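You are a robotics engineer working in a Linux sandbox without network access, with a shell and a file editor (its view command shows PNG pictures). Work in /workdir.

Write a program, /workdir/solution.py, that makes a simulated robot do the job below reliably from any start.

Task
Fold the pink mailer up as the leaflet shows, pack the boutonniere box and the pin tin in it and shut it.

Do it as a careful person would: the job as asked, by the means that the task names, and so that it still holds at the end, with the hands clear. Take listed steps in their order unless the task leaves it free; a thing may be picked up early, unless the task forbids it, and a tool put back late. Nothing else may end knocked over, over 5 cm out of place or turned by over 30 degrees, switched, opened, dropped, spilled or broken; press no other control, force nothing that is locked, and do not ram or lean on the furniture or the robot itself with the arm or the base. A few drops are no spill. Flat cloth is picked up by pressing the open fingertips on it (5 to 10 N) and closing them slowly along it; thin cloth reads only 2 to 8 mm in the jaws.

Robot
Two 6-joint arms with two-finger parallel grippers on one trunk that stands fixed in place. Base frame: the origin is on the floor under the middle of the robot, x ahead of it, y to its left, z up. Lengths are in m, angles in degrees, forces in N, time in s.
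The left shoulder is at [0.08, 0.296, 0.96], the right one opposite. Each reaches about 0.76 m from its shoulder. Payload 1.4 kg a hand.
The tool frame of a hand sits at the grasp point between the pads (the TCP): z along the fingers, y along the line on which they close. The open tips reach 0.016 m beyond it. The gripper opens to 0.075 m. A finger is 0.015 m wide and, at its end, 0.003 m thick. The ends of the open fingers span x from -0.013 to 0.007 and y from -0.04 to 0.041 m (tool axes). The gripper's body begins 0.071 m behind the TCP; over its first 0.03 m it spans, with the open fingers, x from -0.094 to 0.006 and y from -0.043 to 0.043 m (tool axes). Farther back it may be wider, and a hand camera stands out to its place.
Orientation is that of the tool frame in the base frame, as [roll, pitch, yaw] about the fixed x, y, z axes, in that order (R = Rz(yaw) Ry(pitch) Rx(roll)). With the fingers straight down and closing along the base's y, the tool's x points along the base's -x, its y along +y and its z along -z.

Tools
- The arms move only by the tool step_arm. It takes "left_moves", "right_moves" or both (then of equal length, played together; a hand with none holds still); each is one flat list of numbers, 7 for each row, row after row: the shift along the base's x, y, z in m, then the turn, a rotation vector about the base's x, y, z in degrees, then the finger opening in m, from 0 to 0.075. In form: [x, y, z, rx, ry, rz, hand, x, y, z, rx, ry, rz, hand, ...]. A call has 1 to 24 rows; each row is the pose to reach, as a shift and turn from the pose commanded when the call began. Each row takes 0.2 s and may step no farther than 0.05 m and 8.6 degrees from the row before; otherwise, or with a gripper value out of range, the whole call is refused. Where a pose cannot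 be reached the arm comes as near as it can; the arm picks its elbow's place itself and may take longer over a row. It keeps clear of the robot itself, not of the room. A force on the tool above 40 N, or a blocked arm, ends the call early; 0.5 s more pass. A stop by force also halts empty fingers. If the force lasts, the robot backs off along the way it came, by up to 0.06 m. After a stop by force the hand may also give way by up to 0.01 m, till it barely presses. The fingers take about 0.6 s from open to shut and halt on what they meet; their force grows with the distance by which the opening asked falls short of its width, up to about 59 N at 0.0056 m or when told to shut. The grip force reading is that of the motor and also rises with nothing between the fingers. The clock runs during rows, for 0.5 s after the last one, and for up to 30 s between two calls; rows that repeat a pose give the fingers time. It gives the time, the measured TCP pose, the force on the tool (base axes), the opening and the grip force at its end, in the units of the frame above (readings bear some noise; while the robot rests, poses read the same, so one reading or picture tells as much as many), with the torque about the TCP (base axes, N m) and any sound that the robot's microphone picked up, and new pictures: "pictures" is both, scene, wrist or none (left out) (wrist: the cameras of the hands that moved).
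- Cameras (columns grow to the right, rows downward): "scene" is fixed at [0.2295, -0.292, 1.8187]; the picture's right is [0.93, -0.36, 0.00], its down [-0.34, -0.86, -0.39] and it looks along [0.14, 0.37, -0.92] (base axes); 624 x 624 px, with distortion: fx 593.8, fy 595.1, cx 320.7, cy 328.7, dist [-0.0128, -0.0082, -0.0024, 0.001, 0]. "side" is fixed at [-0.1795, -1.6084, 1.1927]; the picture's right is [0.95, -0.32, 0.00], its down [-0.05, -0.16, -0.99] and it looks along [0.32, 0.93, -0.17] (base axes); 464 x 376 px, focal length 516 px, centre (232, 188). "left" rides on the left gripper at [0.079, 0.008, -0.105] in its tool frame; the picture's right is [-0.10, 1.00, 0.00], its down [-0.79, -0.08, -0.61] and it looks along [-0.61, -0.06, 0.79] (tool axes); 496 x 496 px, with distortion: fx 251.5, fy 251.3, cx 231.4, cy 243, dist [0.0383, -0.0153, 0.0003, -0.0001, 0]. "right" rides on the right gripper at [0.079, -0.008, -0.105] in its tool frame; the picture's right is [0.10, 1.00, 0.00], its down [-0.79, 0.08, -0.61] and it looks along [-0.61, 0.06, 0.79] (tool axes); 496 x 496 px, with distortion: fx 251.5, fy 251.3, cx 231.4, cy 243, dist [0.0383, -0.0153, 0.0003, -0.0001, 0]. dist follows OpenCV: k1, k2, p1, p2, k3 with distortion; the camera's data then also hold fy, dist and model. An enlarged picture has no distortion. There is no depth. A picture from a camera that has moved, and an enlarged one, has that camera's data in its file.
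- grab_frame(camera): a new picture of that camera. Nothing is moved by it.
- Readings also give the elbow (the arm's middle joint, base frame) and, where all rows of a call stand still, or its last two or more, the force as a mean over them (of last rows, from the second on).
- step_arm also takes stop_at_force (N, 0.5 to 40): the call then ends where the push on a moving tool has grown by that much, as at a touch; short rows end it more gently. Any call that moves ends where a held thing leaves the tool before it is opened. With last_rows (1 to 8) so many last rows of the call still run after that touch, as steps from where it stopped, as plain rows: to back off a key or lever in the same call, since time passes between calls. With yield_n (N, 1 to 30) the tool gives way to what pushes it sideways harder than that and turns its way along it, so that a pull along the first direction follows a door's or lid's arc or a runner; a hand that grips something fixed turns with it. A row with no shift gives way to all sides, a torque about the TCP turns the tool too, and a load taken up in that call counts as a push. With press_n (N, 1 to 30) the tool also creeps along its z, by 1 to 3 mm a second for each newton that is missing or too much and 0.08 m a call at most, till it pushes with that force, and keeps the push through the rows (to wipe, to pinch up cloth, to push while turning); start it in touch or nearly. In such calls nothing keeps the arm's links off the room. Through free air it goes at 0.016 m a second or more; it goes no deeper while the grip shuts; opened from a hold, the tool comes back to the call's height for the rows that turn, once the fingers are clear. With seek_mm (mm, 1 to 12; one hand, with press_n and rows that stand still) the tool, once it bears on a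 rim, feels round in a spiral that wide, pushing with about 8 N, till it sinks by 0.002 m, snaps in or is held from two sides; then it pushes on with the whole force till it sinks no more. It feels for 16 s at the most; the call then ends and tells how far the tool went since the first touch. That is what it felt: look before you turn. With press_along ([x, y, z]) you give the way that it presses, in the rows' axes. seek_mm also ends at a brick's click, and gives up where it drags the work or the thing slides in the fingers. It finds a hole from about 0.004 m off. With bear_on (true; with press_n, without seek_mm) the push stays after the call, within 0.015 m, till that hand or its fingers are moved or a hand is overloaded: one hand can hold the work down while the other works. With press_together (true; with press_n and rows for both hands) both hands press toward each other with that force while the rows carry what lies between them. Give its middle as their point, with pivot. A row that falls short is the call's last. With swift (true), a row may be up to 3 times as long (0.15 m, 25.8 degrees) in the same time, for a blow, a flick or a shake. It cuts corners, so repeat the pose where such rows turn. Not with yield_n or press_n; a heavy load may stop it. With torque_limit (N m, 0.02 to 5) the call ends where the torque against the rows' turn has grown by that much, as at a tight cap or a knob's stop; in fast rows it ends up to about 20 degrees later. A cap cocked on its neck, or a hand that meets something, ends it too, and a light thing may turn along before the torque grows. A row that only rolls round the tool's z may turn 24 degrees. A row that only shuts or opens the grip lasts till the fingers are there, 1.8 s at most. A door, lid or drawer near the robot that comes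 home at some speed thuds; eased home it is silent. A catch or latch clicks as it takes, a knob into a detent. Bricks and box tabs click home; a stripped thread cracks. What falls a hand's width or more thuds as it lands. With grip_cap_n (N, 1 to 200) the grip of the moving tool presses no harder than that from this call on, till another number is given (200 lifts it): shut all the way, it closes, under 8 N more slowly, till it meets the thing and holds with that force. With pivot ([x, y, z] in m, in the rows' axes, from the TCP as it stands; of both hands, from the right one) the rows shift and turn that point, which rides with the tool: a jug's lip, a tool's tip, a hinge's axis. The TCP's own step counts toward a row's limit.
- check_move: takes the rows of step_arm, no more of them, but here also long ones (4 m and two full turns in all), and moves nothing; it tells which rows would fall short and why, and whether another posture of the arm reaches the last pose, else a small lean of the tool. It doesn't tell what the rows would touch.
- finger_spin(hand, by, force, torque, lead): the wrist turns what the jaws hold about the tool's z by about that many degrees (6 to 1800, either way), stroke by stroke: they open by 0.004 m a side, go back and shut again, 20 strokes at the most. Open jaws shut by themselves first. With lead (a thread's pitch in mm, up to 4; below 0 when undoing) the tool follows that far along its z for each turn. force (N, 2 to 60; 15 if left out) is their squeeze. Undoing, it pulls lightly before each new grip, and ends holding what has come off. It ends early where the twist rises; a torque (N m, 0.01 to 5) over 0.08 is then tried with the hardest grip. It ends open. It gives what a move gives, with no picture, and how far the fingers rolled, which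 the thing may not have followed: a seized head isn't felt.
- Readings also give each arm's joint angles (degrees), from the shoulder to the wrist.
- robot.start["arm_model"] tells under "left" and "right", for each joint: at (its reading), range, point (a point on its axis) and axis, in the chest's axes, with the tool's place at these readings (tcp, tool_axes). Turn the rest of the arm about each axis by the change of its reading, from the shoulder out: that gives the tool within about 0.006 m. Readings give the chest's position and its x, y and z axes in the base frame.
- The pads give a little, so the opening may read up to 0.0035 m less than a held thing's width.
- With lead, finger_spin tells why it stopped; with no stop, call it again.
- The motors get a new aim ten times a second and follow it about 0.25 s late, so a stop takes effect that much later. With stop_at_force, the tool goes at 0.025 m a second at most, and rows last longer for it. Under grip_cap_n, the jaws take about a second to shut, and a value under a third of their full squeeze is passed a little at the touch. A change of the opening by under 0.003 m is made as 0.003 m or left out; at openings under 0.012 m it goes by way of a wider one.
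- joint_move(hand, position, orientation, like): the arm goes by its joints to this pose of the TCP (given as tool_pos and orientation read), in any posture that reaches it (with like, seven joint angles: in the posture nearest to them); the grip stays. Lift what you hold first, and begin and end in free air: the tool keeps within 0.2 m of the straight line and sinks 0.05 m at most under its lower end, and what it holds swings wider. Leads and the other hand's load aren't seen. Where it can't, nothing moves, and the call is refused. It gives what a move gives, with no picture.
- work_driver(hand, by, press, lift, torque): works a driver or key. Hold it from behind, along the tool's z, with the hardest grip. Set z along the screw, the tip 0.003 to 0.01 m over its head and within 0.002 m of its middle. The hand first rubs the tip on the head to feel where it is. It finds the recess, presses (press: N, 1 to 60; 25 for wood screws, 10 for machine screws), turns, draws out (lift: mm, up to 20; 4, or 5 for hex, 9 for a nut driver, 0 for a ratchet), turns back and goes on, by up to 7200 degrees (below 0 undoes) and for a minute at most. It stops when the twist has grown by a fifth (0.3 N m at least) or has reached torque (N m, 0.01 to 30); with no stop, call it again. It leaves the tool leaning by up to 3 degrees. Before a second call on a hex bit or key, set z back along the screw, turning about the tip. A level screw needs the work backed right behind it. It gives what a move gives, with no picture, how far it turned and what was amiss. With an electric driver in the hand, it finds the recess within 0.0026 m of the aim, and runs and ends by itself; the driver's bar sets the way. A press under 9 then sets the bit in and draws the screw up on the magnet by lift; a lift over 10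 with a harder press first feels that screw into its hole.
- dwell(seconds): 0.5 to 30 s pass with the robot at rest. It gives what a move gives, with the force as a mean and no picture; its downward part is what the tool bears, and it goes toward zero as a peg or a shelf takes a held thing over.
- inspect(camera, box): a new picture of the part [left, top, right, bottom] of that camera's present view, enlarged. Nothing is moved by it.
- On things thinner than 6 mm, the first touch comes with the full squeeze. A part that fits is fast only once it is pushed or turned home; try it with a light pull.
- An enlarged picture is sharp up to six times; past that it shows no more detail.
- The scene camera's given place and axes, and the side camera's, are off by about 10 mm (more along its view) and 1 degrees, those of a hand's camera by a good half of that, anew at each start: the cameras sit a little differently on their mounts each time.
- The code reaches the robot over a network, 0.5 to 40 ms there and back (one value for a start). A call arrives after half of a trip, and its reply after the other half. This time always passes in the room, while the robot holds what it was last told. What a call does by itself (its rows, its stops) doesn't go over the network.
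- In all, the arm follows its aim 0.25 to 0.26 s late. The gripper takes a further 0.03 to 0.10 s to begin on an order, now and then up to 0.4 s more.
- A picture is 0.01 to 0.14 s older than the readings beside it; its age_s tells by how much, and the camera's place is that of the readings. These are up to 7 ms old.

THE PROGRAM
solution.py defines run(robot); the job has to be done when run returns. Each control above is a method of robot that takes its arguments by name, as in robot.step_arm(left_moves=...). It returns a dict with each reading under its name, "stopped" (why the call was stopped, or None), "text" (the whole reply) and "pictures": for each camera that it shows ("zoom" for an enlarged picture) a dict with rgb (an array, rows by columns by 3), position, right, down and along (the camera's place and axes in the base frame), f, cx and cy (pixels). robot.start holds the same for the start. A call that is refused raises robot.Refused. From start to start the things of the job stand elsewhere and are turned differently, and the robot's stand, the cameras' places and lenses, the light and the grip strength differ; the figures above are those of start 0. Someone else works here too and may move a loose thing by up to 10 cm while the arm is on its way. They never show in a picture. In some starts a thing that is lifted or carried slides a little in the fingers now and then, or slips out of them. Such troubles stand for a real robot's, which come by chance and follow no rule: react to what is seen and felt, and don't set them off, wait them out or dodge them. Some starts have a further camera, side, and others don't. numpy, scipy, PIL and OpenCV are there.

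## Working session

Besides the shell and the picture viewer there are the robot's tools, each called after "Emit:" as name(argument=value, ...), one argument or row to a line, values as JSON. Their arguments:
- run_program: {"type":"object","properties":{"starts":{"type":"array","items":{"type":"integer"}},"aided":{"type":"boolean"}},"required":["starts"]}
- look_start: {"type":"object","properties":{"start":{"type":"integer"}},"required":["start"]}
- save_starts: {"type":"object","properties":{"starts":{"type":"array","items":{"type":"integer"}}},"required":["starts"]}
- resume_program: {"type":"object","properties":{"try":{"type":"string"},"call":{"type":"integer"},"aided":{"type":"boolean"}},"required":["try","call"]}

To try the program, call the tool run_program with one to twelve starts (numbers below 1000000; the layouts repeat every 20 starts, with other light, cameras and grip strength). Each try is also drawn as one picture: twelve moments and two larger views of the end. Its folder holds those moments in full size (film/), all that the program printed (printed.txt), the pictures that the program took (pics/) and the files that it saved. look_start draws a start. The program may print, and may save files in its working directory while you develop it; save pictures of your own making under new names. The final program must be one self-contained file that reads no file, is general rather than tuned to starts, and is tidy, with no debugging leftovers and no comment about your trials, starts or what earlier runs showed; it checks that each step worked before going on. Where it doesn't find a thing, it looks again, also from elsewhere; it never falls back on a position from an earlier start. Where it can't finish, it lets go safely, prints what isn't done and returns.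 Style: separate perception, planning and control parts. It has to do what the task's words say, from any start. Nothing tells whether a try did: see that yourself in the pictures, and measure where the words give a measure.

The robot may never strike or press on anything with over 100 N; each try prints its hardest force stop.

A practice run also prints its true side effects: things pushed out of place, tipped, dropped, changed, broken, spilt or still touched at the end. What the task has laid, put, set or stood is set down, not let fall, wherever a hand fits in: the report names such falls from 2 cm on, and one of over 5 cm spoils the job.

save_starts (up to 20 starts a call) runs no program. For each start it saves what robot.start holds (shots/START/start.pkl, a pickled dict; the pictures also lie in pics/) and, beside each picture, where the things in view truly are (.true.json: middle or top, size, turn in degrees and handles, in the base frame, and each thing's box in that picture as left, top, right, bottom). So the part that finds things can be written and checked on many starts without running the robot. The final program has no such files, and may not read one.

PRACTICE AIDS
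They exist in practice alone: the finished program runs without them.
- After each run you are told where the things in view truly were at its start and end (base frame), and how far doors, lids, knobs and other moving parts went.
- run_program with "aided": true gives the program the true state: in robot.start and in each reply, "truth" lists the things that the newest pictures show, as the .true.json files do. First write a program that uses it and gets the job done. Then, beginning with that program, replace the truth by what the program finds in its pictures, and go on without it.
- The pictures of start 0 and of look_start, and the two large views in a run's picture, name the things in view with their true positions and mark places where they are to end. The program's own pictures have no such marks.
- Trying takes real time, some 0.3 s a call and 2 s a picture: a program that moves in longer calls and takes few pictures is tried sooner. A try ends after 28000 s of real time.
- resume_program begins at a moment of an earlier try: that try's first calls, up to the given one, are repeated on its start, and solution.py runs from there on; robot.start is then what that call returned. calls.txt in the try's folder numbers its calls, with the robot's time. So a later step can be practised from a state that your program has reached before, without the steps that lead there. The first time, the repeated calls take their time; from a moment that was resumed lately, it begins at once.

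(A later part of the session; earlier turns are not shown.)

```bash
cd /workdir && sed -n 1,430p src/e_job.py
```

```text
from d_control import *

# ======================================================================================
# The job
# ======================================================================================


class Unfinished(Exception):
    """A step could not be done."""


class Hands:
    """What all steps share: looking, going out and back, holding the card down, trying again."""

    def __init__(self, robot):
        self.belief = Belief({hand: Chain(robot.start, hand) for hand in SIDE})
        self.arms, self.eyes = Arms(robot, self.belief), Eyes(robot, self.belief)
        self.planner, self.holder = None, None

    def angle(self, hinge):
        return self.belief.angles[hinge]

    def about(self, hinge, doubt):
        return self.angle(hinge), self.angle(hinge) - doubt, self.angle(hinge) + doubt

    def picture(self, camera):
        return self.eyes.whole(camera, self.arms.reply)

    def look(self, *hands, shift=2.5, **doubts):
        return self.eyes.look(self.arms.reply, ["scene", *hands], shift, doubts)

    def glance(self, hand, shift=0.7, **doubts):
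        return self.eyes.look(self.arms.reply, [hand], shift, doubts)[0]

    def withdraw(self, *hands):
        """Up, and out to where the hand's camera overlooks the mailer."""
        ways, middle = {}, self.planner.home[1] if self.planner else 0
        for hand in hands:
            station = Aim(vec(380, middle + 225 * SIDE[hand], 175), jaws_along(hand, 35, 10), OPEN)
            ways[hand] = self.arms.way_over(hand, station, 175, WORLD)
        self.arms.play(ways, grip_cap_n=200)
        for hand in hands:
            self.arms.resync(hand)
            self.arms.trail[hand] = [self.arms.sent[hand]]

    def approach(self, hand, aim, height=150.0):
        """Go to an aim near the card and check from there that the card lies as believed."""
        self.arms.over(hand, aim, height)
        self.arms.move(hand, [aim] * 2)
        before = self.belief.pose
        self.glance(hand)
        if norm((self.belief.pose - before) * [1, 1, 3]) > 20:
            raise Blocked("the mailer has moved")

    @contextmanager
    def holding(self, hand, aim, force, lead_in=25.0, height=150.0):
        """Keep the card from sliding: a shut finger comes in along its axis and presses on it."""
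        aim = aim._replace(tip=aim.tip + standoff(aim.axes, UP))
        self.approach(hand, aim.back(lead_in), height)
        self.arms.move(hand, [aim.back(15)], step=12)
        aim = self.arms.touch(hand, aim)
        with self.pressing(hand, aim, force):
            yield
        self.arms.move(hand, [aim.plus(0, 0, 8).back(lead_in)], step=20)
        self.withdraw(hand)

    @contextmanager
    def pressing(self, hand, aim, force):
        force = vec(*force)
        self.arms.move(hand, [aim.pushing(force * k) for k in (0.25, 0.5, 0.75, 1)], step=6)
        self.holder = hand
        yield
        self.holder = None
        self.arms.move(hand, [aim.pushing(force * k) for k in (0.75, 0.5, 0.25, 0)], step=6)
        if not aim.width:
            self.arms.move(hand, [aim.plus(0, 0, 8)], step=5)

    def back_off(self, *hands):
        """After a mishap: the working hand goes back the way it came, then the one that holds."""
        for hand in sorted(hands, key=lambda hand: hand == self.holder):
            self.arms.retreat(hand)
        if self.holder in hands:
            self.holder = None

    def achieve(self, what, hand, act, check, good, enough=None, tries=3):
        """Act and look till the result is good; after the last try, enough will do."""
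        for _ in range(tries):
            if good():
                return
            try:
                act()
            except Blocked:
                self.back_off(hand)
            check()
        if not (enough or good)():
            raise Unfinished(what)

    def bend(self, what, hand, act, hinge, doubt, good, enough, **others):
        """Work a hinge till it rests at an angle that is good, or in the end at least enough."""
        self.achieve(what, hand, act, lambda: self.look(hand, **{hinge: doubt}, **others),
                     lambda: self.angle(hinge) >= good, lambda: self.angle(hinge) >= enough)


class Job(Hands):
    def __init__(self, robot):
        super().__init__(robot)
        self.places, self.first = {}, LEFT

    def steps(self):
        return [
            ("find the mailer", self.survey),
            ("slide the mailer before the robot", self.position),
            ("lift the lid", self.lift_lid),
            ("loosen the walls from the table", self.loosen_walls),
            ("fold up the back wall", self.back_wall),
            ("fold up the front wall", self.front_wall),
            ("fold in the first two ears", self.first_ears),
            ("fold in the other ears and roll the first side wall", self.first_side),
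            ("roll the second side wall", self.second_side),
            ("pack the boutonniere box", lambda: self.pack(BOX)),
            ("pack the pin tin", lambda: self.pack(TIN)),
            ("fold in the lid's wings", self.wings),
            ("tuck in and shut the lid", self.shut),
        ]

    # ---- Looking round

    def stand_aside(self):
        ways = {}
        for hand, s in SIDE.items():
            p, R, _ = self.arms.sent[hand]
            ways[hand] = [(vec(*p[:2], max(p[2], 965)), R, OPEN), (vec(170, 600 * s, 990), rz(60 * s) @ DOWN, OPEN)]
        self.arms.play(ways)

    def come_in(self):
        self.arms.play({hand: [(vec(360, 200 * s, 970), DOWN, OPEN)] for hand, s in SIDE.items()})

    def calibrate(self):
        """Show both hands' cameras the blank from several postures. Returns how well it fitted."""
        views = {hand: [] for hand in SIDE}
        for x, y, z, jaws, lean in [(360, 140, 130, jaws_across, (0, 0)), (420, 120, 70, jaws_across, (25, 10)),
                                    (400, 160, 90, jaws_across, (5, 45)), (420, 120, 150, jaws_along, (45, 0)),
                                    (360, 140, 70, jaws_along, (25, 25)), (380, 160, 70, jaws_along, (5, 0))]:
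            self.arms.play({hand: [(*Aim(vec(x, y * s, z), jaws(hand, *lean)).tool(WORLD), OPEN)] * 2
                            for hand, s in SIDE.items()}, picture=True)
            for hand in SIDE:
                views[hand].append(View(hand, self.arms.reply["pictures"][hand], self.arms.reply))
        for hand in SIDE:
            self.belief.see_fingertips(views[hand])
        shares = [[self.belief.see(view) for view in pair] for pair in zip(*views.values())]
        return np.median(shares, 0).min()

    def survey(self):
        blank = self.belief.clone()
        for _ in range(3):
            self.belief.adopt(blank)
            self.stand_aside()
            scene = self.picture("scene")
            self.belief.expect_pose(vec(400, 0, 0), 50, 20)
            self.belief.expect_pose(self.belief.search(scene, range(-180, 180, 5))[0], 12, 3)
            share = self.belief.see(scene)
            self.look(shift=0)
            self.come_in()
            if share > 0.4 and self.calibrate() > 0.5:
                break
            self.withdraw(*SIDE)
        else:
            raise Unfinished("the flat mailer is not to be seen")
        self.withdraw(*SIDE)
        self.belief.place(scene)
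        covers = [to_world(self.belief.pose, corner_points(name)) for name in NAMES]
        for thing in (BOX, TIN):
            self.places[thing] = find_thing(scene, thing, (450, 60), (320, 480))
            if self.places[thing] is None:
                self.locate(thing)
            covers.append(thing_points(thing, self.places[thing]))
        self.planner = Planner(self.belief.chains, Room(scene, covers))
        self.look(*SIDE)

    def locate(self, thing):
        """Find the box or the tin on the table: as the arms stand, with them aside, then by hand."""
        hand, table = thing.packer, ((450, 60), (320, 480))
        place = find_thing(self.picture("scene"), thing, *table)
        if place is None:
            self.stand_aside()
            place = find_thing(self.picture("scene"), thing, *table)
            self.come_in()
            for x, y in ((400, 300), (500, 300), (400, 150)):
                if place is None:
                    self.arms.move(hand, [Aim(vec(x, y * SIDE[hand], 230), jaws_across(hand), OPEN)] * 2, WORLD)
                    place = find_thing(self.picture(hand), thing, (x + 40, y * SIDE[hand]), (200, 200))
            self.withdraw(*SIDE)
        if place is None:
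            raise Unfinished(f"the {thing.name} is not to be seen")
        self.places[thing] = place

    # ---- Carrying the box and the tin

    def holds(self, thing):
        return abs(self.arms.width(thing.packer) - thing.width) < 5

    def pick(self, thing, backs, obstacles=None):
        """Take a thing from the table and lift it a little. Returns the grasp and its lean back."""
        hand, arms = thing.packer, self.arms
        for _ in range(5):
            place = self.places[thing]
            choices = [choice for choice in self.planner.grasps(thing, place, backs, obstacles)[:5] if choice[0] > -25]
            if self.planner.is_far(thing, place) and not (choices and choices[0][0] > 12):
                self.draw_in(thing)
                continue
            reached = (c for c in choices if arms.can_reach(
                hand, [grasp(thing, place, *c[1:]).plus(0, 0, up) for up in (70, 0)], WORLD))
            choice = next(reached, choices[0] if choices else None)
            if choice is None:
                raise Unfinished(f"the {thing.name} is out of reach")
            _, yaw, back = choice
            above = grasp(thing, place, yaw, back).plus(0, 0, 55)
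            arms.over(hand, above, 175, WORLD)
            arms.move(hand, [above] * 2, WORLD)
            view = self.picture(hand)
            self.belief.see(view)
            seen = find_thing(view, thing, place[:2], (50, 50))
            if seen is not None:
                self.places[thing], turn = seen, wrap(seen[2] - place[2], 180)
                if norm(seen[:2] - place[:2]) > 25 or abs(turn) > 15:
                    continue
                aim = grasp(thing, seen, yaw + turn, back)
                arms.move(hand, [aim.plus(0, 0, 35), aim.plus(0, 0, 6)], WORLD, step=12)
                arms.settle(hand, aim, WORLD)
                arms.jaws(hand, thing.width - 16, 15)
                aim = aim._replace(jaws=thing.width - 16)
                if self.holds(thing):
                    arms.move(hand, [aim.plus(0, 0, 18)], WORLD, step=10)
                if self.holds(thing):
                    return aim, back
                arms.jaws(hand, OPEN)
            self.withdraw(hand)
            self.locate(thing)
        raise Unfinished(f"the {thing.name} could not be picked up")

    def draw_in(self, thing):
        """Hook two fingertips behind a thing that lies too far out, and draw it nearer."""
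        hand, arms = thing.packer, self.arms
        hook, drawn = self.planner.hook(thing, self.places[thing])
        arms.over(hand, hook.plus(0, 0, 40), 90, WORLD)
        arms.settle(hand, hook, WORLD)
        arms.move(hand, [drawn, drawn._replace(tip=(3 * drawn.tip + hook.tip) / 4).plus(0, 0, 45)], WORLD, step=10)
        self.withdraw(hand)
        self.look()
        self.locate(thing)

    def set_down(self, thing, aim, frame=None):
        """Lower a carried thing and let go. Returns whether it was still in the fingers."""
        hand, arms = thing.packer, self.arms
        aim = aim._replace(jaws=thing.width - 16)
        if self.holds(thing):
            arms.resync(hand)
            arms.move(hand, [aim.plus(0, 0, 12)], frame, step=12)
            arms.settle(hand, aim.plus(0, 0, 1), frame)
        held = self.holds(thing)
        arms.jaws(hand, thing.width + 8)
        arms.move(hand, [aim.opened(thing.width + 8).plus(0, 0, 85)], frame, step=12)
        self.withdraw(hand)
        return held

    def park(self, thing, spot):
        """Move a thing out of the way of the folding, to where it can be packed from."""
        hand = thing.packer
        backs = [back for back in (-25, 0, 20, 35) if self.planner.grasps(thing, spot, [back])[0][0] > 0]
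        aim, back = self.pick(thing, backs or [35])
        end = grasp(thing, spot, self.planner.grasps(thing, spot, [back])[0][1], back)._replace(jaws=aim.jaws)
        self.arms.move(hand, [aim.plus(0, 0, 22), end.plus(0, 0, 22)], WORLD, step=20, turn=6)
        self.places[thing] = spot
        if not self.set_down(thing, end, WORLD):
            self.locate(thing)

    def pack(self, thing):
        hand, arms = thing.packer, self.arms
        for _ in range(3):
            self.recentre()
            aim, _ = self.pick(thing, [35], self.planner.standing_card())
            berth = Aim(vec(*thing.berth, CARD + 0.5 + thing.hold), jaws_across(hand, 35), jaws=aim.jaws)
            beside = berth._replace(tip=vec(-8, 225 * SIDE[hand], thing.hold + 25))
            outward = max(0, 225 - SIDE[hand] * to_local(self.belief.pose, aim.tip)[1]) * SIDE[hand]
            way = [arms.row_for(hand, aim.plus(0, y, 25), WORLD) for y in (0, outward)]
            arms.play({hand: [*way, arms.row_for(hand, beside)]}, 20, 6)
            self.look()
            if self.holds(thing):
                arms.move(hand, [beside.level(berth.tip[2] + 80), berth.plus(-6, 0, 80)], step=20)
                held = self.set_down(thing, berth)
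            else:
                held = False
                arms.jaws(hand, OPEN)
                self.withdraw(hand)
            scene = self.look()[0]
            middle = to_world(self.belief.pose, [0, 0, 0])[:2]
            if held or find_thing(scene, thing, middle, (40, 60), CARD) is not None:
                return
            self.locate(thing)
        raise Unfinished(f"the {thing.name} is not in the mailer")

    # ---- Placing the flat blank

    def prise(self, flap, good=17):
        """Bend a flat flap up far enough for a finger to get under it."""
        _, back, hand = self.planner.prise(flap, self.belief.pose, self.belief.angles)
        (path, span), arms, top = prise_path(flap, hand, back), self.arms, 34

        def act():
            self.approach(hand, path(-2.5).plus(0, 0, 35), 60 if arms.here(hand).tip[2] < 100 else 150)
            z = arms.touch(hand, path(-2.5)).tip[2]

            def at(roll, width, jaws, force=20):
                return path(roll).level(z)._replace(width=width, jaws=jaws, force=(0, 0, -force))

            arms.move(hand, [at(-2.5, OPEN, OPEN, 10), at(-2.5, OPEN, OPEN)])
            arms.move(hand, [at(-2.5, span, span - 8)] * 5, grip_cap_n=10)
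            width, roll = arms.width(hand), -2.5
            if width > span - 6:
                arms.move(hand, [at(a, width - a / 25, span - 14) for a in np.linspace(roll, top, 7)[1:]])
                arms.wait(4)
                roll = top
            rolls = np.linspace(roll, min(roll, top - 20), 4)
            arms.move(hand, [at(roll, 70, OPEN)] * 2 + [at(a, OPEN, OPEN, f) for a, f in zip(rolls[1:], (12, 6, 0))],
                      grip_cap_n=200)
            arms.move(hand, [at(rolls[-1], OPEN, OPEN, 0).plus(0, 0, 4)], step=4)
            arms.move(hand, [path(rolls[-1]).plus(0, 0, 30), path(-2.5).plus(0, 0, 55), path(-2.5).plus(0, 0, 55)], step=15)
            arms.resync(hand)

        if self.angle(flap) < good:
            self.achieve("a flap does not come off the table", hand, act,
                         lambda: self.look(hand, **{flap: (min(self.angle(flap) + 9, 22), 0, 34)}),
                         lambda: self.angle(flap) >= good, lambda: self.angle(flap) >= 12, tries=4)
            self.withdraw(hand)

    def scoop(self, flap, back):
        """Take a raised side flap by its faces. Returns whether it is in the jaws."""
        hand, arms, s = side_of(flap), self.arms, SIDE[side_of(flap)]

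        def at(u, *shift):
            aim = scoop_path(flap, self.angle(flap), back)(u).plus(*shift)
            return aim.riding(PANELS[flap][0], {}, self.belief.angles)

        self.approach(hand, at(0, 0, 28 * s, 25))
        arms.settle(hand, at(0, 0, 28 * s, 1))
        arms.move(hand, [at(u, 0, 0, 0) for u in np.linspace(0, 1, 6)], step=5)
        return 1 < arms.jaws(hand, 0, 25) < 7

    def drag(self, slide):
        """Slide the mailer along the table by a flap."""
        hand, arms, flap = side_of(slide.flap), self.arms, slide.flap
        for _ in range(2 if self.scoop(flap, slide.hold_back) else 0):
            held, start = arms.here(hand), self.belief.pose
            arms.resync(hand)
            arms.play({hand: [arms.row_for(hand, held, pose) for pose in glide(start, slide.goal, 6)]}, 10, 2.5)
            self.belief.expect_pose(slide.goal, 8, 4)
            self.look(**{flap: (40, 20, 52)})
            if self.lies_at(slide.goal, 6, 2):
                break
        arms.jaws(hand, 8)
        path = scoop_path(flap, 20, slide.hold_back)
        arms.move(hand, [path(u) for u in (0.75, 0.5, 0.25, 0)] + [path(0).plus(0, 35 * SIDE[hand], 3)], step=6)
        self.withdraw(hand)
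        self.look(*SIDE, shift=6, **{flap: (24, 0, 40)})

    def lies_at(self, goal, shift, turn):
        return near_pose(self.belief.pose, goal, shift, turn)

    def position(self):
        for _ in range(5):
            self.first = max(SIDE, key=lambda hand: self.angle(hand[0] + "W") + 5 * SIDE[hand])
            slide, moves = self.planner.arrange(self.belief.pose, self.first, self.places)
            for thing, spot in moves.items():
                self.park(thing, spot)
            if slide is None:
                return
            self.prise(slide.flap)
            self.drag(slide)
            scene = self.picture("scene")
            for thing, place in self.places.items():
                seen = find_thing(scene, thing, place[:2], (120, 120))
                self.places[thing] = place if seen is None else seen
        raise Unfinished("the blank does not lie where it can be folded")

    # ---- Back and front wall

    def swing_lid(self, top, seconds, rest):
        """Push the lid from behind to an angle, hold it there, and let it come back to rest."""
        hand, arms = self.first, self.arms
        path, beside, start = behind_lid(hand, self.angle("B"))
        self.approach(hand, beside.level(max(beside.tip[2], 40)))
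        arms.settle(hand, beside)
        arms.move(hand, [path(start)], step=10)
        lead = arms.follow(hand, path, [*np.linspace(start + 12, top, 10), top, top], most=32)
        arms.wait(seconds)
        arms.ease_back(hand, path, np.linspace(top - 9, rest - 22, 9), lead)
        arms.move(hand, [path(rest - 22).plus(0, 135 * SIDE[hand], 0)], step=20)
        self.belief.loosen(lBE=3, rBE=3)
        self.withdraw(hand)

    def lift_lid(self):
        """The lid is lifted by a wing till it stays ajar, then pushed on from behind. That gives
        the back wall its first crease."""
        hand, arms, s = self.first, self.arms, SIDE[self.first]
        wing = hand[0] + "W"

        def lift():
            back, top = self.planner.lift(wing, self.belief.pose)
            if self.scoop(wing, back):
                path = lift_path(arms.here(hand), wing, self.belief.angles)
                arms.resync(hand)
                lead = arms.follow(hand, path, np.linspace(self.angle("B") + 8, top, 9), most=12)
                arms.wait(8)
                arms.ease_back(hand, path, np.linspace(top - 9, top / 2 - 8, 5), lead)
            arms.jaws(hand, 24)
            arms.move(hand, [arms.here(hand).back(60)], step=8)
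            self.withdraw(hand)
            self.belief.loosen(**dict.fromkeys(("L", "K", "lBE", "rBE", OTHER[hand][0] + "W"), 2))

        if self.angle("B") < 18:
            self.prise(wing)
        if self.angle("B") < 40:
            with self.holding(OTHER[hand], Aim(vec(-18, -18 * s, CARD), jaws_along(OTHER[hand], 14, 17)), (0, 0, -20)):
                self.bend("the lid does not stay ajar", hand, lift, "B", (27, 0, 50), 18, 14, **{wing: (32, 0, 56)})
                self.bend("the lid does not stay up", hand, lambda: self.swing_lid(108, 5, 52), "B", (52, 10, 76), 40, 34,
                          **{wing: (32, 0, 56)})

    def bring_out(self, shift, turn):
        """Slide the mailer by a side flap as far out as the leaflet allows, if it is that far off."""
        angles = self.belief.angles
```

```bash
cd /workdir && sed -n 431,840p src/e_job.py
```

```text
        fingers = [behind_lid(self.first, angles["B"])[1]] if angles["B"] < 70 else []
        goal = self.planner.farthest(self.belief.pose, self.planner.home, angles, fingers)
        goal[0] = max(goal[0], 404)
        for _ in range(3):
            if not self.lies_at(goal, shift, turn):
                self.drag(self.planner.slides(self.belief.pose, goal, angles, ("lI", "rI"))[0][1])

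    def loosen_walls(self):
        for flap in ("lI", "rI"):
            self.prise(flap)
        self.bring_out(10, 3)
        self.prise("F")

    def back_wall(self):
        """Card springs back, so each wall is folded far past square and held there a while."""
        hand, s = self.first, SIDE[self.first]
        if self.angle("B") < 85:
            self.bring_out(20, 6)
            with self.holding(OTHER[hand], Aim(vec(0, -146 * s, CARD), jaws_across(OTHER[hand], 15, 36)), (0, 0, -24)):
                self.bend("the back wall does not stay up", hand, lambda: self.swing_lid(151, 25, 86), "B", (88, 40, 104),
                          85, 78, L=(0, -40, 12), lBE=(-14, -26, 2), rBE=(-14, -26, 2))

    def front_wall(self):
        hand, arms, s = self.first, self.arms, SIDE[self.first]

        def act():
            start = self.angle("F")
            path = front_path(hand, start)
            self.approach(hand, path(start).plus(-18, 0, 25))
            arms.settle(hand, path(start).plus(-18, 0, 1))
            arms.move(hand, [path(start).plus(-2, 0, 0)], step=5)
            lead = arms.follow(hand, path, [*np.arange(start, 60, 6), *np.linspace(max(65, start), 150, 10)])
            arms.wait(20)
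            arms.ease_back(hand, path, range(140, 60, -10), lead)
            arms.move(hand, [path(65).plus(-20, 0, 40)], step=10)
            self.withdraw(hand)

        if self.angle("F") < 74:
            self.bring_out(12, 4)
            with self.holding(OTHER[hand], Aim(vec(23, -38 * s, CARD), jaws_along(OTHER[hand], 30, 10)), (0, 0, -26), 60):
                self.bend("the front wall does not stay up", hand, act, "F", (81, 0, 100), 74, 66,
                          lFE=(-18, -36, 6), rFE=(-18, -36, 6))

    @contextmanager
    def front_gripped(self, hand):
        """Hold the front wall by its faces, from above."""
        arms = self.arms
        aim = Aim(on_panel(self.belief.angles, "F", [-97, 30 * SIDE[hand], CARD / 2]), jaws_along(hand, 35), 30)
        self.approach(hand, aim.plus(0, 0, 50))
        arms.settle(hand, aim)
        if not 1 < arms.jaws(hand, 0, 45) < 7:
            raise Blocked("the front wall was missed")
        arms.resync(hand)
        yield aim._replace(jaws=0)
        arms.jaws(hand, 30)
        arms.move(hand, [arms.here(hand).plus(0, 0, 60)], step=15)
        self.withdraw(hand)

    def recentre(self):
        """Slide the mailer back by its front wall if it has wandered."""
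        goal = self.planner.farthest(self.belief.pose, self.planner.home, self.belief.angles)
        for _ in range(2):
            if self.lies_at(goal, 18, 6):
                break
            hand, front = LEFT if self.belief.pose[1] > goal[1] + 40 else RIGHT, self.angle("F")
            with self.front_gripped(hand) as aim:
                way = glide(self.belief.pose, goal, 4)
                self.arms.play({hand: [self.arms.row_for(hand, aim.plus(0, 0, 2), pose) for pose in way]}, 10, 3)
                self.belief.expect_pose(goal, 8, 4)
            self.look(*SIDE, **{} if "F" in self.eyes.fixed else {"F": (front + 3, front - 10, 100)})

    # ---- Ears and side walls

    def base_held(self, hand):
        return self.holding(hand, Aim(vec(-7, 42 * SIDE[hand], CARD), jaws_across(hand, 29, 10)), (0, 0, -22), 100)

    def ear(self, hand, wall):
        arms, s, ear = self.arms, SIDE[hand], hand[0] + wall + "E"

        def act():
            path, start = ear_path(hand, wall, self.belief.angles), self.angle(ear)
            entry = path(start).plus(14 if wall == "B" else -14, 0, 0)
            self.approach(hand, entry.plus(-10, 45 * s, 0) if wall == "B" else entry.plus(0, 0, 30))
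            arms.move(hand, [entry], step=10)
            lead = arms.follow(hand, path, [start, *np.linspace(start + 10, 157, 13)])
            arms.wait(10)
            arms.ease_back(hand, path, range(147, 70, -10), lead)
            arms.move(hand, [path(72).back(20).plus(0, 0, 60)], step=12)
            self.withdraw(hand)

        now = self.angle(wall)
        self.bend("an ear does not stay in", hand, act, ear, (92, -30, 120), 72, 55, **{wall: (now - 3, now - 18, 96)})

    def first_ears(self):
        self.recentre()
        if min(self.angle(self.first[0] + ear) for ear in ("FE", "BE")) < 72:
            with self.base_held(OTHER[self.first]):
                for wall in "FB":
                    self.ear(self.first, wall)

    def square_walls(self, hand):
        """Bring back and front wall upright, for a side wall closes only over square ears."""
        arms, s = self.arms, SIDE[hand]

        def pull_back():
            axes = jaws_along(hand, 38, 12)

            def at(wall, lid):
                return Aim(on_panel({"B": wall, "L": lid}, "K", [276, 50 * s, 0]), axes, 50, -near_finger(axes))

            wall, lid = self.angle("B"), self.angle("L")
            arms.move(hand, [at(90, 0)._replace(tip=vec(0, 200 * s, 280))])
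            arms.over(hand, at(wall, lid).plus(16, 0, 0), 280)
            arms.move(hand, [at(min(wall + 3, 88), lid), at(88, lid + 2), at(91, lid + 10)], step=5)
            arms.wait(3)
            arms.move(hand, [at(86, lid)], step=3)
            arms.move(hand, [at(86, lid).plus(0, 0, 45)], step=10)
            arms.move(hand, [at(90, 0)._replace(tip=vec(-30, 200 * s, 260))])
            self.withdraw(hand)

        def push_front():
            def at(a):
                axes = jaws_along(hand, 28, 28)
                return Aim(on_panel({"F": a}, "F", [-108, 60 * s, 0]) + standoff(axes, outside({"F": a}, "F")), axes)

            entry = at(self.angle("F")).plus(-12, 0, 0)
            self.approach(hand, entry)
            arms.move(hand, [at(90).plus(10, -4 * s, 4)], step=4)
            arms.wait(3)
            arms.move(hand, [entry], step=3)
            self.withdraw(hand)

        self.bend("the back wall leans out", hand, pull_back, "B", (90, 66, 102), 86, 80)
        self.bend("the front wall leans out", hand, push_front, "F", (91, 66, 104), 86, 80)

    def side_wall(self, hand):
        """Three passes: stand the outer wall up, crease its top, roll the inner wall into its slots."""
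        arms, s = self.arms, SIDE[hand]
        outer, top, inner = (hand[0] + k for k in "OTI")

        def folds():
            return [self.angle(k) for k in (outer, top, inner)]

        def stand_up():
            path = wall_path(hand, raise_stages(self.angle(inner)))
            self.approach(hand, path(0).plus(0, 18 * s, 22))
            arms.settle(hand, path(0).plus(0, 18 * s, 2))
            arms.move(hand, [path(0).plus(0, 0, 1)], step=5)
            lead = arms.follow(hand, path, np.arange(0.5, 4.1, 0.5))
            arms.wait(3)
            arms.ease_back(hand, path, (3.5, 3, 2.5, 2, 1.6), lead)
            arms.move(hand, [path(1.6).plus(0, 25 * s, 0)] * 2)

        def crease():
            path = wall_path(hand, crease_stages(*folds()))
            self.near(hand, path(0).plus(0, 20 * s, 0))
            arms.settle(hand, path(0))
            lead = arms.follow(hand, path, np.arange(1, 7.1, 0.5), most=24)
            arms.wait(5)
            arms.move(hand, [path(7).plus(*lead * k) for k in (0.8, 0.6)], step=5)
            arms.ease_back(hand, path, np.arange(7.5, 12.1, 0.5), lead * 0.6)
            arms.move(hand, [path(12).plus(0, 20 * s, 20)] * 2)

        def roll():
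            path = wall_path(hand, roll_stages(*folds()))
            self.near(hand, path(0).back(35))
            arms.settle(hand, path(0))
            arms.follow(hand, path, np.arange(1, 8.1, 0.5), most=12)
            astride = Aim(vec(-12, 84.8 * s, path(8).tip[2]), path(8).axes, 18)
            self.latch(hand, astride)
            astride = arms.here(hand).opened(min(OPEN, max(26, arms.width(hand) + 8)))
            arms.jaws(hand, astride.width)
            arms.resync(hand)
            arms.move(hand, [astride, astride.plus(0, 0, 70)], step=15)
            self.withdraw(hand)

        def check_roll():
            if "click" in arms.heard:
                self.belief.expect(top, 80, 3)
                self.look(hand, **{outer: (90, 80, 94), inner: (99, 85, 110)})
            else:
                self.belief.expect(top, 45, 8)
                self.look(hand, **{outer: (52, 20, 94), inner: (65, 0, 134)})

        def latched():
            return self.angle(outer) > 83 and self.angle(top) + self.angle(inner) > 166

        def check_crease():
            self.belief.expect(top, 40, 5)
            self.look(hand, **{outer: (42, 10, 70), inner: (30, -30, 60)})
            self.belief.loosen(**{top: 20, inner: 20})
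            self.look(hand, shift=0)

        self.belief.loosen(**{top: 2})
        self.bend("a side wall does not stand up", hand, stand_up, outer, (46, 0, 70), 30, 22,
                  **{inner: (self.angle(inner) + 7, 0, 50)})
        self.achieve("the top of a side wall is not creased", hand, crease, check_crease,
                     lambda: self.angle(top) > 36, lambda: self.angle(top) + self.angle(inner) > 52, tries=2)
        self.achieve("a side wall's tabs do not hold", hand, roll, check_roll, latched)
        square = {outer: 90, "F": 90, "B": 89.5, hand[0] + "FE": 90, hand[0] + "BE": 90}
        for hinge, angle in (square | {top: 80, inner: 99}).items():
            self.belief.expect(hinge, angle, 0.7)
            self.eyes.fixed.add(hinge)

    def near(self, hand, aim):
        """Go to an aim beside the mailer: straight if the hand is there already, else from above."""
        if norm(self.arms.tip(hand) - aim.tip) > 110:
            self.approach(hand, aim)
        self.arms.move(hand, [aim], step=15)
        self.arms.resync(hand)

    def latch(self, hand, astride):
        """Pinch the two walls together, then draw the inner one down till its tabs click."""
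        arms = self.arms
        arms.heard = ""
        for _ in range(4):
            arms.move(hand, [astride], step=6)
            if arms.jaws(hand, 2, 9) > 24:
                break
            if arms.width(hand) > 10.8:
                arms.jaws(hand, 2, 35)
                arms.jaws(hand, 15)
                arms.jaws(hand, 2, 9)
            pinch = arms.here(hand)
            arms.resync(hand)
            for force in (6, 12, 18, 24, 30):
                done = "click" in arms.heard
                arms.move(hand, [pinch.pushing((0, 0, -force))], step=4)
                if done:
                    break
            arms.move(hand, [pinch], step=5)
            arms.jaws(hand, 18)
            if "click" in arms.heard:
                break

    def top_held(self, hand):
        """Pressing on a side wall's top also seats its tabs."""
        s = SIDE[hand]
        return self.holding(hand, Aim(vec(-5, 85 * s, 68), jaws_across(hand, 5, 28)), (0, -6 * s, -29), 35)

    def first_side(self):
        hand = OTHER[self.first]
        self.recentre()
        if hand[0] + "O" not in self.eyes.fixed:
            with self.base_held(self.first):
                for wall in "FB":
                    self.ear(hand, wall)
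                if self.angle(hand[0] + "O") < 20:
                    self.square_walls(hand)
                self.side_wall(hand)

    def second_side(self):
        hand, arms, wing = self.first, self.arms, self.first[0] + "W"

        def flatten_wing():
            path = unwing_path(hand, self.belief.angles)
            self.approach(hand, path(0).plus(-15, 0, 0).back(30))
            arms.move(hand, [path(0).plus(-15, 0, 0)])
            lead = arms.follow(hand, path, np.linspace(0, 1, 6), most=22)
            arms.wait(5)
            arms.ease_back(hand, path, (0.8, 0.6, 0.4, 0.2), lead)
            arms.move(hand, [path(0.2).back(60)], step=10)
            self.withdraw(hand)

        self.recentre()
        if hand[0] + "O" not in self.eyes.fixed:
            with self.base_held(OTHER[hand]):
                self.achieve("a wing stands in the side wall's way", hand, flatten_wing,
                             lambda: self.look(hand, L=self.about("L", 12), **{wing: (-4, -24, 34)}),
                             lambda: self.angle(wing) < 4, lambda: self.angle(wing) < 10)
                self.side_wall(hand)

    # ---- The lid

    def wings(self):
        arms = self.arms
        self.recentre()
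        for hand, s in SIDE.items():
            wing = hand[0] + "W"

            def act():
                path, start = wing_path(hand, self.belief.angles), self.angle(wing)
                self.approach(hand, path(start).plus(16, 45 * s, 20), 170)
                arms.move(hand, [path(start).plus(16, 0, 0)], step=12)
                arms.settle(hand, path(start).plus(4, 0, 0))
                lead = arms.follow(hand, path, np.linspace(start + 8, 157, 15), most=16)
                arms.wait(10)
                arms.ease_back(hand, path, range(147, 70, -10), lead)
                arms.move(hand, [path(72).plus(0, 50 * s, 20)], step=12)
                self.withdraw(hand)

            if self.angle(wing) < 87:
                with self.front_gripped(OTHER[hand]) as aim, \
                        self.pressing(OTHER[hand], aim, (0, 4.5 * s, -14)):
                    self.bend("a wing does not stay in", hand, act, wing, (92, -14, 116), 87, 80, L=self.about("L", 12))

    def shut(self):
        hand, arms = LEFT, self.arms

        def crease_tuck():
            grip = tuck_grip(hand, self.angle("L"), self.angle("K")).opened(50)
            arms.move(hand, [grip.back(70).plus(0, 60, 0), grip.back(70)])
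            arms.resync(hand)
            arms.move(hand, [grip.back(70)] * 2)
            self.glance(hand)
            lid, tuck = self.angle("L"), self.angle("K")
            arms.settle(hand, tuck_grip(hand, lid, tuck).opened(50))
            if 1 < arms.jaws(hand, 0, 30) < 7:
                arms.move(hand, [tuck_grip(hand, lid - 12 * u, tuck + (92 - tuck) * u) for u in np.linspace(0, 1, 14)[1:]])
                arms.wait(10)
                arms.move(hand, [tuck_grip(hand, lid - 12 * u, 55 + 37 * u) for u in np.linspace(1, 0, 7)[1:]])
                tuck = 55
            arms.jaws(hand, 40)
            arms.move(hand, [tuck_grip(hand, lid, tuck).opened(40).back(70)] * 2, step=15)
            arms.resync(hand)

        def swing():
            path = shut_path(hand, self.angle("L"), self.angle("K"))
            arms.move(hand, [path(0).plus(0, 0, 55)])
            arms.resync(hand)
            arms.move(hand, [path(0).plus(0, 0, 20)], step=15)
            arms.settle(hand, path(0).plus(0, 0, 4))
            lead = arms.follow(hand, path, np.arange(0, 10.1, 0.5), most=14, gain=0.6)
            path = lid_home_path(hand, path(10).width)
            arms.follow(hand, path, (72, 74, 76, 78, 82, 86, 89, 90), most=8, gain=0.5, lead=lead / 2)
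            arms.wait(2)
            arms.move(hand, [path(90).pushing((0, 0, 0)).plus(0, 0, up) for up in (4, 20, 100)], step=10)
            self.withdraw(hand)

        def press():
            def at(a):
                return Aim(on_panel({"B": 90.5, "L": a}, "L", [215, 0, -2]), jaws_across(hand, 15, 15))

            start = self.angle("L")
            self.approach(hand, at(start).plus(0, 0, 30))
            for a, force in zip(np.linspace(min(start + 5, 90), 90, 5), (2, 4, 6, 9, 12)):
                arms.move(hand, [at(a).pushing((0, 0, -force))], step=4)
            arms.wait(8)
            arms.move(hand, [at(90).plus(0, 0, 5)], step=5)
            self.withdraw(hand)

        def check_swing():
            self.belief.expect("K", 90, 8)
            self.look(hand, L=(88, 0, 94))
            if self.angle("L") < 70:
                self.look(hand, K=(70, 30, 120))

        self.recentre()
        with self.top_held(hand):
            arms.wait(1)
        with self.top_held(OTHER[hand]):
            self.bend("the tuck is not creased", hand, crease_tuck, "K", (53, -6, 76), 44, 36, L=self.about("L", 14))
            self.achieve("the tuck is not inside the front wall", hand, swing, check_swing, lambda: self.angle("L") > 70)
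            self.achieve("the lid is not quite shut", hand, press, check_swing, lambda: self.angle("L") > 87.5,
                         lambda: self.angle("L") > 84)
        arms.wait(5)
        self.look(*SIDE, L=(90, 40, 94))
        if self.angle("L") < 84:
            raise Blocked("the lid has sprung up")

    # ---- All of it

    def find_again(self):
        """Look with every hinge in doubt that is not latched; if that fails, with the arms aside."""
        doubts = {k: (a, a - 30, min(a + 20, 120)) for k, a in self.belief.angles.items()
                  if k not in self.eyes.fixed and k[1:] != "T" and abs(a) > 4}
        try:
            self.look(*SIDE, shift=8, **doubts)
        except Lost:
            self.stand_aside()
            try:
                self.look(shift=8, **doubts)
            finally:
                self.come_in()
                self.withdraw(*SIDE)

    def do(self, step):
        """Run a step; after a mishap, back off, look, and take the step up again."""
        reason = None
        for _ in range(4):
            try:
                if reason and self.planner:
                    self.find_again()
                return step()
            except Mishap as why:
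                reason = why
                self.back_off(*SIDE)
        raise Unfinished(reason)


def run(robot):
    job = Job(robot)
    steps = job.steps()
    for index, (_, step) in enumerate(steps):
        try:
            job.do(step)
        except (Unfinished, robot.Refused) as why:
            job.back_off(*SIDE)
            print(f"Stopped: {why}. Not done:", "; ".join(name for name, _ in steps[index:]))
            return
    print("The mailer is folded, packed and shut.")
```

```bash
cd /workdir && sed -n 1,340p src/b_percept.py
```

```text
from a_models import *

# ======================================================================================
# Perception
# ======================================================================================


def read_arm(reply, hand):
    """Joint angles, TCP and tool axes as the motors report them."""
    roll, pitch, yaw = reply[hand + "_orientation"]
    return (np.array(reply[hand + "_joint angles"])[Chain.MOVING],
            np.array(reply[hand + "_tool_pos"]) * 1000, rz(yaw) @ ry(pitch) @ rx(roll))


def sample(image, uv):
    uv = np.asarray(uv, np.float32)
    grid = uv if uv.ndim == 3 else uv[:, None]
    values = cv2.remap(image, grid[..., 0], grid[..., 1], cv2.INTER_LINEAR)
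    return values if uv.ndim == 3 else values[:, 0]


class View:
    """One picture with its lens, its colour classes and the readings beside it."""

    def __init__(self, camera, picture, reply):
        self.hand = camera if camera in SIDE else None
        self.arm = read_arm(reply, camera) if self.hand else None
        self.width = reply[camera + "_width"] * 1000 if self.hand else None
        self.given = (np.array(picture["position"]) * 1000,
                      rotation(rotvec(np.array([picture[k] for k in ("right", "down", "along")], float).T)))
        self.position, self.axes = self.given
        self.focal = vec(picture["f"], picture.get("fy", picture["f"]))
        self.centre = vec(picture["cx"], picture["cy"])
        self.distortion = picture.get("dist", [0] * 5)
        self.size = vec(*picture["rgb"].shape[1::-1])
        self.rgb = cv2.GaussianBlur(picture["rgb"].astype(np.float32), (0, 0), 0.7)
        r, g, b = cv2.split(self.rgb)
        total = r + g + b + 30
        self.magenta = r + b - 2 * g
        self.pink = np.clip((self.magenta / total - 0.035) / 0.08, 0, 1)
        self.wood = np.clip(((g - b) / total - 0.035) / 0.04, 0, 1) * (1 - self.pink)
        known = self.pink + self.wood > 0.7
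        self.light = total / (np.median(total[known]) if known.any() else total.mean())
        plain = np.clip(1 - 1.5 * (self.pink + self.wood), 0, 1)
        self.robot = plain * np.clip((0.72 - self.light) / 0.1, 0, 1) if self.hand else plain
        table = self.wood > 0.7 if (self.wood > 0.7).any() else total > 0
        self.blue = (b + 10) / (np.median(b[table]) + 10)
        self.bare = self.wood * ((g - b) / total > 0.62 * np.median(((g - b) / total)[table]))
        self.warm = np.clip(1 + ((r - g) / total - np.median(((r - g) / total)[table])) / 0.08, -0.3, 1.1)
        self.white = np.clip((self.blue - 1.25) / 0.35, 0, 1) * (1 - self.pink)

    def carried(self, reply):
        """This view's lens at the place to which the hand has since carried it."""
        view = copy(self)
        if self.hand:
            view.arm = read_arm(reply, self.hand)
            turn = view.arm[2] @ self.arm[2].T
            view.given = view.arm[1] + turn @ (self.given[0] - self.arm[1]), turn @ self.given[1]
        return view

    def local(self, points):
        return (np.atleast_2d(points) - self.position) @ self.axes

    def project(self, points):
        """Pixels of points; those behind the camera or far off its axis land outside."""
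        d = self.local(points)
        x, y = (d[:, :2] / np.maximum(d[:, 2:], 1e-3)).clip(-2, 2).T
        k1, k2, p1, p2, k3 = self.distortion
        r = np.minimum(x * x + y * y, 3)
        gain = 1 + r * (k1 + r * (k2 + r * k3))
        bent = np.c_[x * gain + 2 * p1 * x * y + p2 * (r + 2 * x * x),
                     y * gain + p1 * (r + 2 * y * y) + 2 * p2 * x * y]
        return self.centre + self.focal * bent

    def holds(self, uv, border=3):
        return ((uv > border) & (uv < self.size - 1 - border)).all(-1)

    def pull(self, points, normals):
        """How each point's pixel moves along its normal per mm of the point's motion."""
        d = self.local(points)
        n = normals * self.focal / d[:, 2:]
        return np.c_[n, -(n * d[:, :2]).sum(1) / d[:, 2]] @ self.axes.T

    def from_above(self, image, xs, ys, z=TABLE):
        """An image resampled on a level grid; rows follow x and columns y."""
        grid = np.stack(np.broadcast_arrays(xs[:, None], ys[None], z), -1)
        return sample(image, self.project(grid.reshape(-1, 3)).reshape(len(xs), len(ys), 2))

    def cast(self, points, z=TABLE):
        """Where the rays through points meet a level plane."""
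        rays = points - self.position
        return (self.position + rays * ((z - self.position[2]) / rays[:, 2:]))[:, :2]


class Outline:
    """Sample points on the card's cut edges and folds, and which of them a camera sees."""

    SPACING = 4.5

    def __init__(self):
        rows, self.bounds = [], []
        for index, (name, (parent, _, _, corners)) in enumerate(PANELS.items()):
            a = np.array(corners, float)
            b = np.roll(a, -1, 0)
            out = (b - a)[:, ::-1] * [1, -1] / norm(b - a, 1)[:, None]
            out *= np.sign(((a - a.mean(0)) * out).sum(1))[:, None]
            self.bounds.append((out, (a * out).sum(1)))
            children = [k for k in HINGES if PANELS[k][0] == name]
            for p, q, n in zip(a, b, out):
                fold = parent is not None and self._along(name, p, q)
                if any(self._along(k, p, q) for k in children):
                    continue
                count = int((norm(q - p) - 3) / self.SPACING)
                for u in (np.arange(count) + 1) / (count + 1):
                    point = p + (q - p) * u
                    if not self._irregular(name, point):
                        rows.append((*point, CARD / 2, *n, 0, index, fold))
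        rows = np.array(rows, float)
        self.points, self.out = rows[:, :3], rows[:, 3:6]
        self.panel, self.fold = rows[:, 6].astype(int), rows[:, 7] > 0
        self.parent = np.array([NAMES.index(PANELS[k][0] or "base") for k in NAMES])[self.panel]
        self.moved_by = np.array([[h in lineage(k) for h in HINGES] for k in NAMES])

    @staticmethod
    def _along(hinge, p, q):
        return all(abs((c - PIVOT[hinge][:2]) @ PANELS[hinge][2]) < 0.1 for c in (p, q))

    @staticmethod
    def _irregular(name, point):
        """The thumb notch and the tabs, which the convex outlines leave out."""
        x, y = np.abs(point)
        return (name == "F" and x > 120 and y < 14) or (name[-1] == "I" and y > 222 and 17 < x < 43)

    def _hits(self, frames, eye, points, skip, margin):
        """For each ray from the eye through a point: the nearest panel hit, as a part of the way."""
        nearest = np.full(len(points), np.inf)
        for index, ((R, t), (normals, offsets)) in enumerate(zip(frames, self.bounds)):
            start, rays = (eye - t) @ R, (points - eye) @ R
            for z in (0.0, CARD):
                part = (z - start[2]) / np.where(np.abs(rays[:, 2]) < 1e-6, 1e-6, rays[:, 2])
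                flat = start[:2] + part[:, None] * rays[:, :2]
                inside = (flat @ normals.T < offsets + margin).all(1) & (part > 0)
                inside &= (skip != index).all(0)
                nearest = np.where(inside, np.minimum(nearest, part), nearest)
        return nearest

    def edges(self, frames, view, panels=None):
        """Where the picture should step from pink to not pink: points, pixels, the way of the
        step, the width of the cut edge beyond it in pixels, and each point's panel."""
        pick = np.ones(len(self.panel), bool) if panels is None else np.isin(self.panel, panels)
        panel, parent, fold = self.panel[pick], self.parent[pick], self.fold[pick]
        Rs, ts = (np.array(part) for part in zip(*frames))
        mid = np.einsum("nij,nj->ni", Rs[panel], self.points[pick]) + ts[panel]
        out, up = np.einsum("nij,nj->ni", Rs[panel], self.out[pick]), Rs[panel, :, 2]
        to_eye = view.position - mid
        distance = norm(to_eye, 1)
        scale = view.focal[0] / distance
        across = np.cross(np.cross(out, up), to_eye)
        across /= norm(across, 1)[:, None] + 1e-9
        face, cut = (up * to_eye).sum(1), (out * to_eye).sum(1)
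        across *= np.sign((across * out).sum(1) + 1e-9)[:, None]
        band = CARD * np.abs((across * up).sum(1)) * scale * (cut > 0) * ~fold
        face_seen = np.abs((across * out).sum(1)) * scale > 0.06
        half = np.sign(face)[:, None] * up * CARD / 2
        rounds = fold & (face * (Rs[parent, :, 2] * to_eye).sum(1) < 0)

        near = np.where(fold[:, None], mid + across * CARD / 2, mid + half)
        far = mid - half
        skip = np.array([panel, np.where(fold, parent, panel)])
        hidden = self._hits(frames, view.position, near, skip, 1.5) < 1 - 5 / distance
        beyond = np.where((band > 0)[:, None], far, near) + across * (1.5 / scale)[:, None]
        backed = self._hits(frames, view.position, beyond, skip, 0.0)
        hidden |= backed < 1 - 5 / distance
        backed = np.isfinite(backed)
        first = ~hidden & face_seen & (~fold | rounds) & ((band > 1.2) | ~backed)
        second = ~hidden & (band > 1.8) & backed

        points = np.vstack([near[first], far[second]])
        ways = np.vstack([across[first], -across[second]])
        along = np.cross(out, up)
        uv = view.project(points)
        tangent = view.project(points + np.vstack([along[first], along[second]])) - uv
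        normals = tangent[:, ::-1] * [1, -1] / (norm(tangent, 1)[:, None] + 1e-9)
        normals *= np.sign(((view.project(points + ways) - uv) * normals).sum(1))[:, None]
        keep = view.holds(uv) & (view.local(points)[:, 2] > 40)
        keep &= norm(tangent, 1) > 0.25 * np.r_[scale[first], scale[second]]
        found = points, uv, normals, np.r_[band[first], band[second]], np.r_[panel[first], panel[second]]
        return [part[keep] for part in found]


def find_steps(view, uv, normals, band, reach):
    """Search along each normal for a step from pink; gives offsets and whether one was found."""
    offsets = np.arange(-np.ceil(reach.max()) - 3, np.ceil(reach.max()) + 3.1, 0.5)
    line = uv[:, None] + normals[:, None] * offsets[None, :, None]
    pink, magenta = sample(view.pink, line), sample(view.magenta, line)
    offsets, line = offsets[6:-6], line[:, 6:-6]
    inner = (pink[:, :-12] + pink[:, 2:-10] + pink[:, 4:-8]) / 3
    outer = np.minimum(pink[:, 8:-4], pink[:, 10:-2])
    slope = (magenta[:, 5:-7] - magenta[:, 7:-5]) / (np.abs(magenta[:, 2:-10]) + 12)
    past = line + normals[:, None] * (band[:, None, None] + 4)
    valid = (inner > 0.6) & (outer < 0.6) & (sample(view.robot, past) < 0.5) & view.holds(line)
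    ratio = offsets[None] / reach[:, None]
    score = np.where(valid & (np.abs(ratio) <= 1), (inner - outer) * slope.clip(0, 0.8) * (1 - 0.5 * ratio ** 2), 0)
    best = score.argmax(1).clip(1, len(offsets) - 2)
    rows = np.arange(len(best))
    a, b, c = (slope[rows, best + i] for i in (-1, 0, 1))
    fine = np.where(2 * b > a + c, 0.25 * (c - a) / np.maximum(2 * b - a - c, 1e-6), 0).clip(-0.5, 0.5)
    return offsets[best] + fine, score[rows, best] > 0.06


def find_fingertip(view, uv, radius=20, zoom=4):
    """The top of the dark finger near a pixel, if it stands out from what is behind it."""
    u, v = np.round(uv).astype(int)
    patch = cv2.resize(view.light[v - radius:v + 2 * radius, u - radius:u + radius], None,
                       fx=zoom, fy=zoom, interpolation=cv2.INTER_CUBIC)
    dark, bright = np.percentile(patch[-10 * zoom:], 15), np.median(patch[:zoom * radius])
    labels = cv2.connectedComponents((patch < (dark + bright) / 2).astype(np.uint8))[1]
    if bright < 1.4 * dark or not labels[-1].any():
        return None
    rows, columns = np.nonzero(labels == np.bincount(labels[-1][labels[-1] > 0]).argmax())
    if rows.min() == 0:
        return None
    column = columns[rows < rows.min() + 2 * zoom].mean()
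    return vec(u - radius + (column + 0.5) / zoom - 0.5, v - radius + rows.min() / zoom - 0.5)


class Belief:
    """Iterated Kalman filter over the mailer's pose and hinges, the scene camera's pose and,
    for each arm, its camera mount, joint offsets, sag, footing and a local remainder."""

    POSE, HINGE, SCENE = slice(0, 3), slice(3, 19), slice(19, 25)
    ARM = {LEFT: 25, RIGHT: 55}
    LOCAL = vec(0.7, 0.7, 0.7, 0.18, 0.18, 0.18)

    def __init__(self, chains):
        self.chains, self.outline, self.faces = chains, Outline(), [face_points(k) for k in NAMES]
        arm = np.r_[[4] * 3, [0.6] * 3, [1.7] * 6, [0.3, 0.3, 0.3, 0.6, 0.6, 0.6], [3] * 3, [0.4] * 3, self.LOCAL]
        spread = np.r_[50, 50, 20, [0.05] * 16, [10] * 3, [0.8] * 3, arm, arm]
        self.x, self.P = np.zeros(len(spread)), np.diag(spread ** 2)
        self.seen_at = {hand: chain.rest for hand, chain in chains.items()}

    def clone(self):
        twin = copy(self)
        twin.adopt(self)
        return twin

    def adopt(self, other):
        self.x, self.P, self.seen_at = other.x.copy(), other.P.copy(), dict(other.seen_at)

    # ---- what is believed

    @property
    def angles(self):
        return dict(zip(HINGES, self.x[self.HINGE]))

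    @property
    def pose(self):
        return self.x[self.POSE].copy()

    def frames(self, x):
        angles, heading, origin = dict(zip(HINGES, x[self.HINGE])), rz(x[2]), vec(x[0], x[1], TABLE)
        return [(heading @ R, origin + heading @ t) for R, t in (panel_frame(angles, k) for k in NAMES)]

    def _parts(self, hand, x):
        return x[self.ARM[hand]:self.ARM[hand] + 30].reshape(5, 6)

    def _nearness(self, hand, q):
        return np.exp(-norm(q - self.seen_at[hand]) / 40)

    def true_tool(self, hand, q, p, R, x=None):
        """Where the tool really is when the motors read q, p and R."""
        chain = self.chains[hand]
        _, offsets, sag, footing, local = self._parts(hand, self.x if x is None else x)
        p, R = chain.shifted(q, offsets + sag * chain.weight(q), p, R)
        local = local * self._nearness(hand, q)
        lean = rotation(footing[3:])
        p = chain.points[0] + lean @ (p - chain.points[0]) + footing[:3] + local[:3]
        return p, rotation(local[3:]) @ lean @ R

    def place(self, view, x=None):
        """Give a view its believed pose; returns how that pose (shift, turn in rad) follows the state."""
        x = self.x if x is None else x
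        position, axes = view.given
        G, radian = np.zeros((6, len(x))), np.pi / 180
        if view.hand is None:
            view.position, view.axes = position + x[self.SCENE][:3], rotation(x[self.SCENE][3:]) @ axes
            G[:, self.SCENE] = np.diag([1, 1, 1, radian, radian, radian])
            return G
        q, p, R = view.arm
        chain, mount = self.chains[view.hand], self._parts(view.hand, x)[0]
        tool, tool_axes = self.true_tool(view.hand, q, p, R, x)
        view.position = tool + tool_axes @ (R.T @ (position - p) + mount[:3])
        view.axes = tool_axes @ rotation(mount[3:]) @ R.T @ axes

        def turns(about, spin):
            return np.vstack([np.cross(spin, view.position - about).T, spin.T]) * radian

        def shifts(ways):
            return np.vstack([ways, np.zeros((3, 3))])

        joints = turns(*chain.forward(q)[2:])
        G[:, self.ARM[view.hand]:self.ARM[view.hand] + 30] = np.hstack([
            shifts(tool_axes), turns(view.position, tool_axes.T), joints, joints * chain.weight(q),
            shifts(np.eye(3)), turns(chain.points[0], np.eye(3)), shifts(np.eye(3)), turns(tool, np.eye(3))])
        return G

    # ---- what the robot's own actions are expected to change

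    def _reset(self, index, value, spread):
        self.P[index, :] = self.P[:, index] = 0
        self.x[index], self.P[index, index] = value, spread ** 2

    def expect(self, hinge, angle, spread):
        self._reset(3 + HINGES.index(hinge), angle, spread)

    def expect_pose(self, pose, shift, turn):
        for index, (value, spread) in enumerate(zip(pose, (shift, shift, turn))):
            self._reset(index, value, spread)

    def loosen(self, shift=0.0, turn=0.0, **hinges):
        self.P[self.POSE, self.POSE] += np.diag([shift ** 2, shift ** 2, turn ** 2])
        for hinge, spread in hinges.items():
            index = 3 + HINGES.index(hinge)
            self.P[index, index] += spread ** 2

    def spread(self, hinge):
        index = 3 + HINGES.index(hinge)
        return np.sqrt(self.P[index, index])

    def _renew_local(self, view, loaded, keep):
        part = slice(self.ARM[view.hand] + 24, self.ARM[view.hand] + 30)
        self.x[part] *= keep
        self.P[part, :] *= keep
        self.P[:, part] *= keep
        self.P[part, part] += np.diag((self.LOCAL * (4 if loaded else 1)) ** 2) * (1 - keep ** 2)
        self.seen_at[view.hand] = view.arm[0]

    # ---- measurements

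    def _model(self, view, x, panels=None):
```

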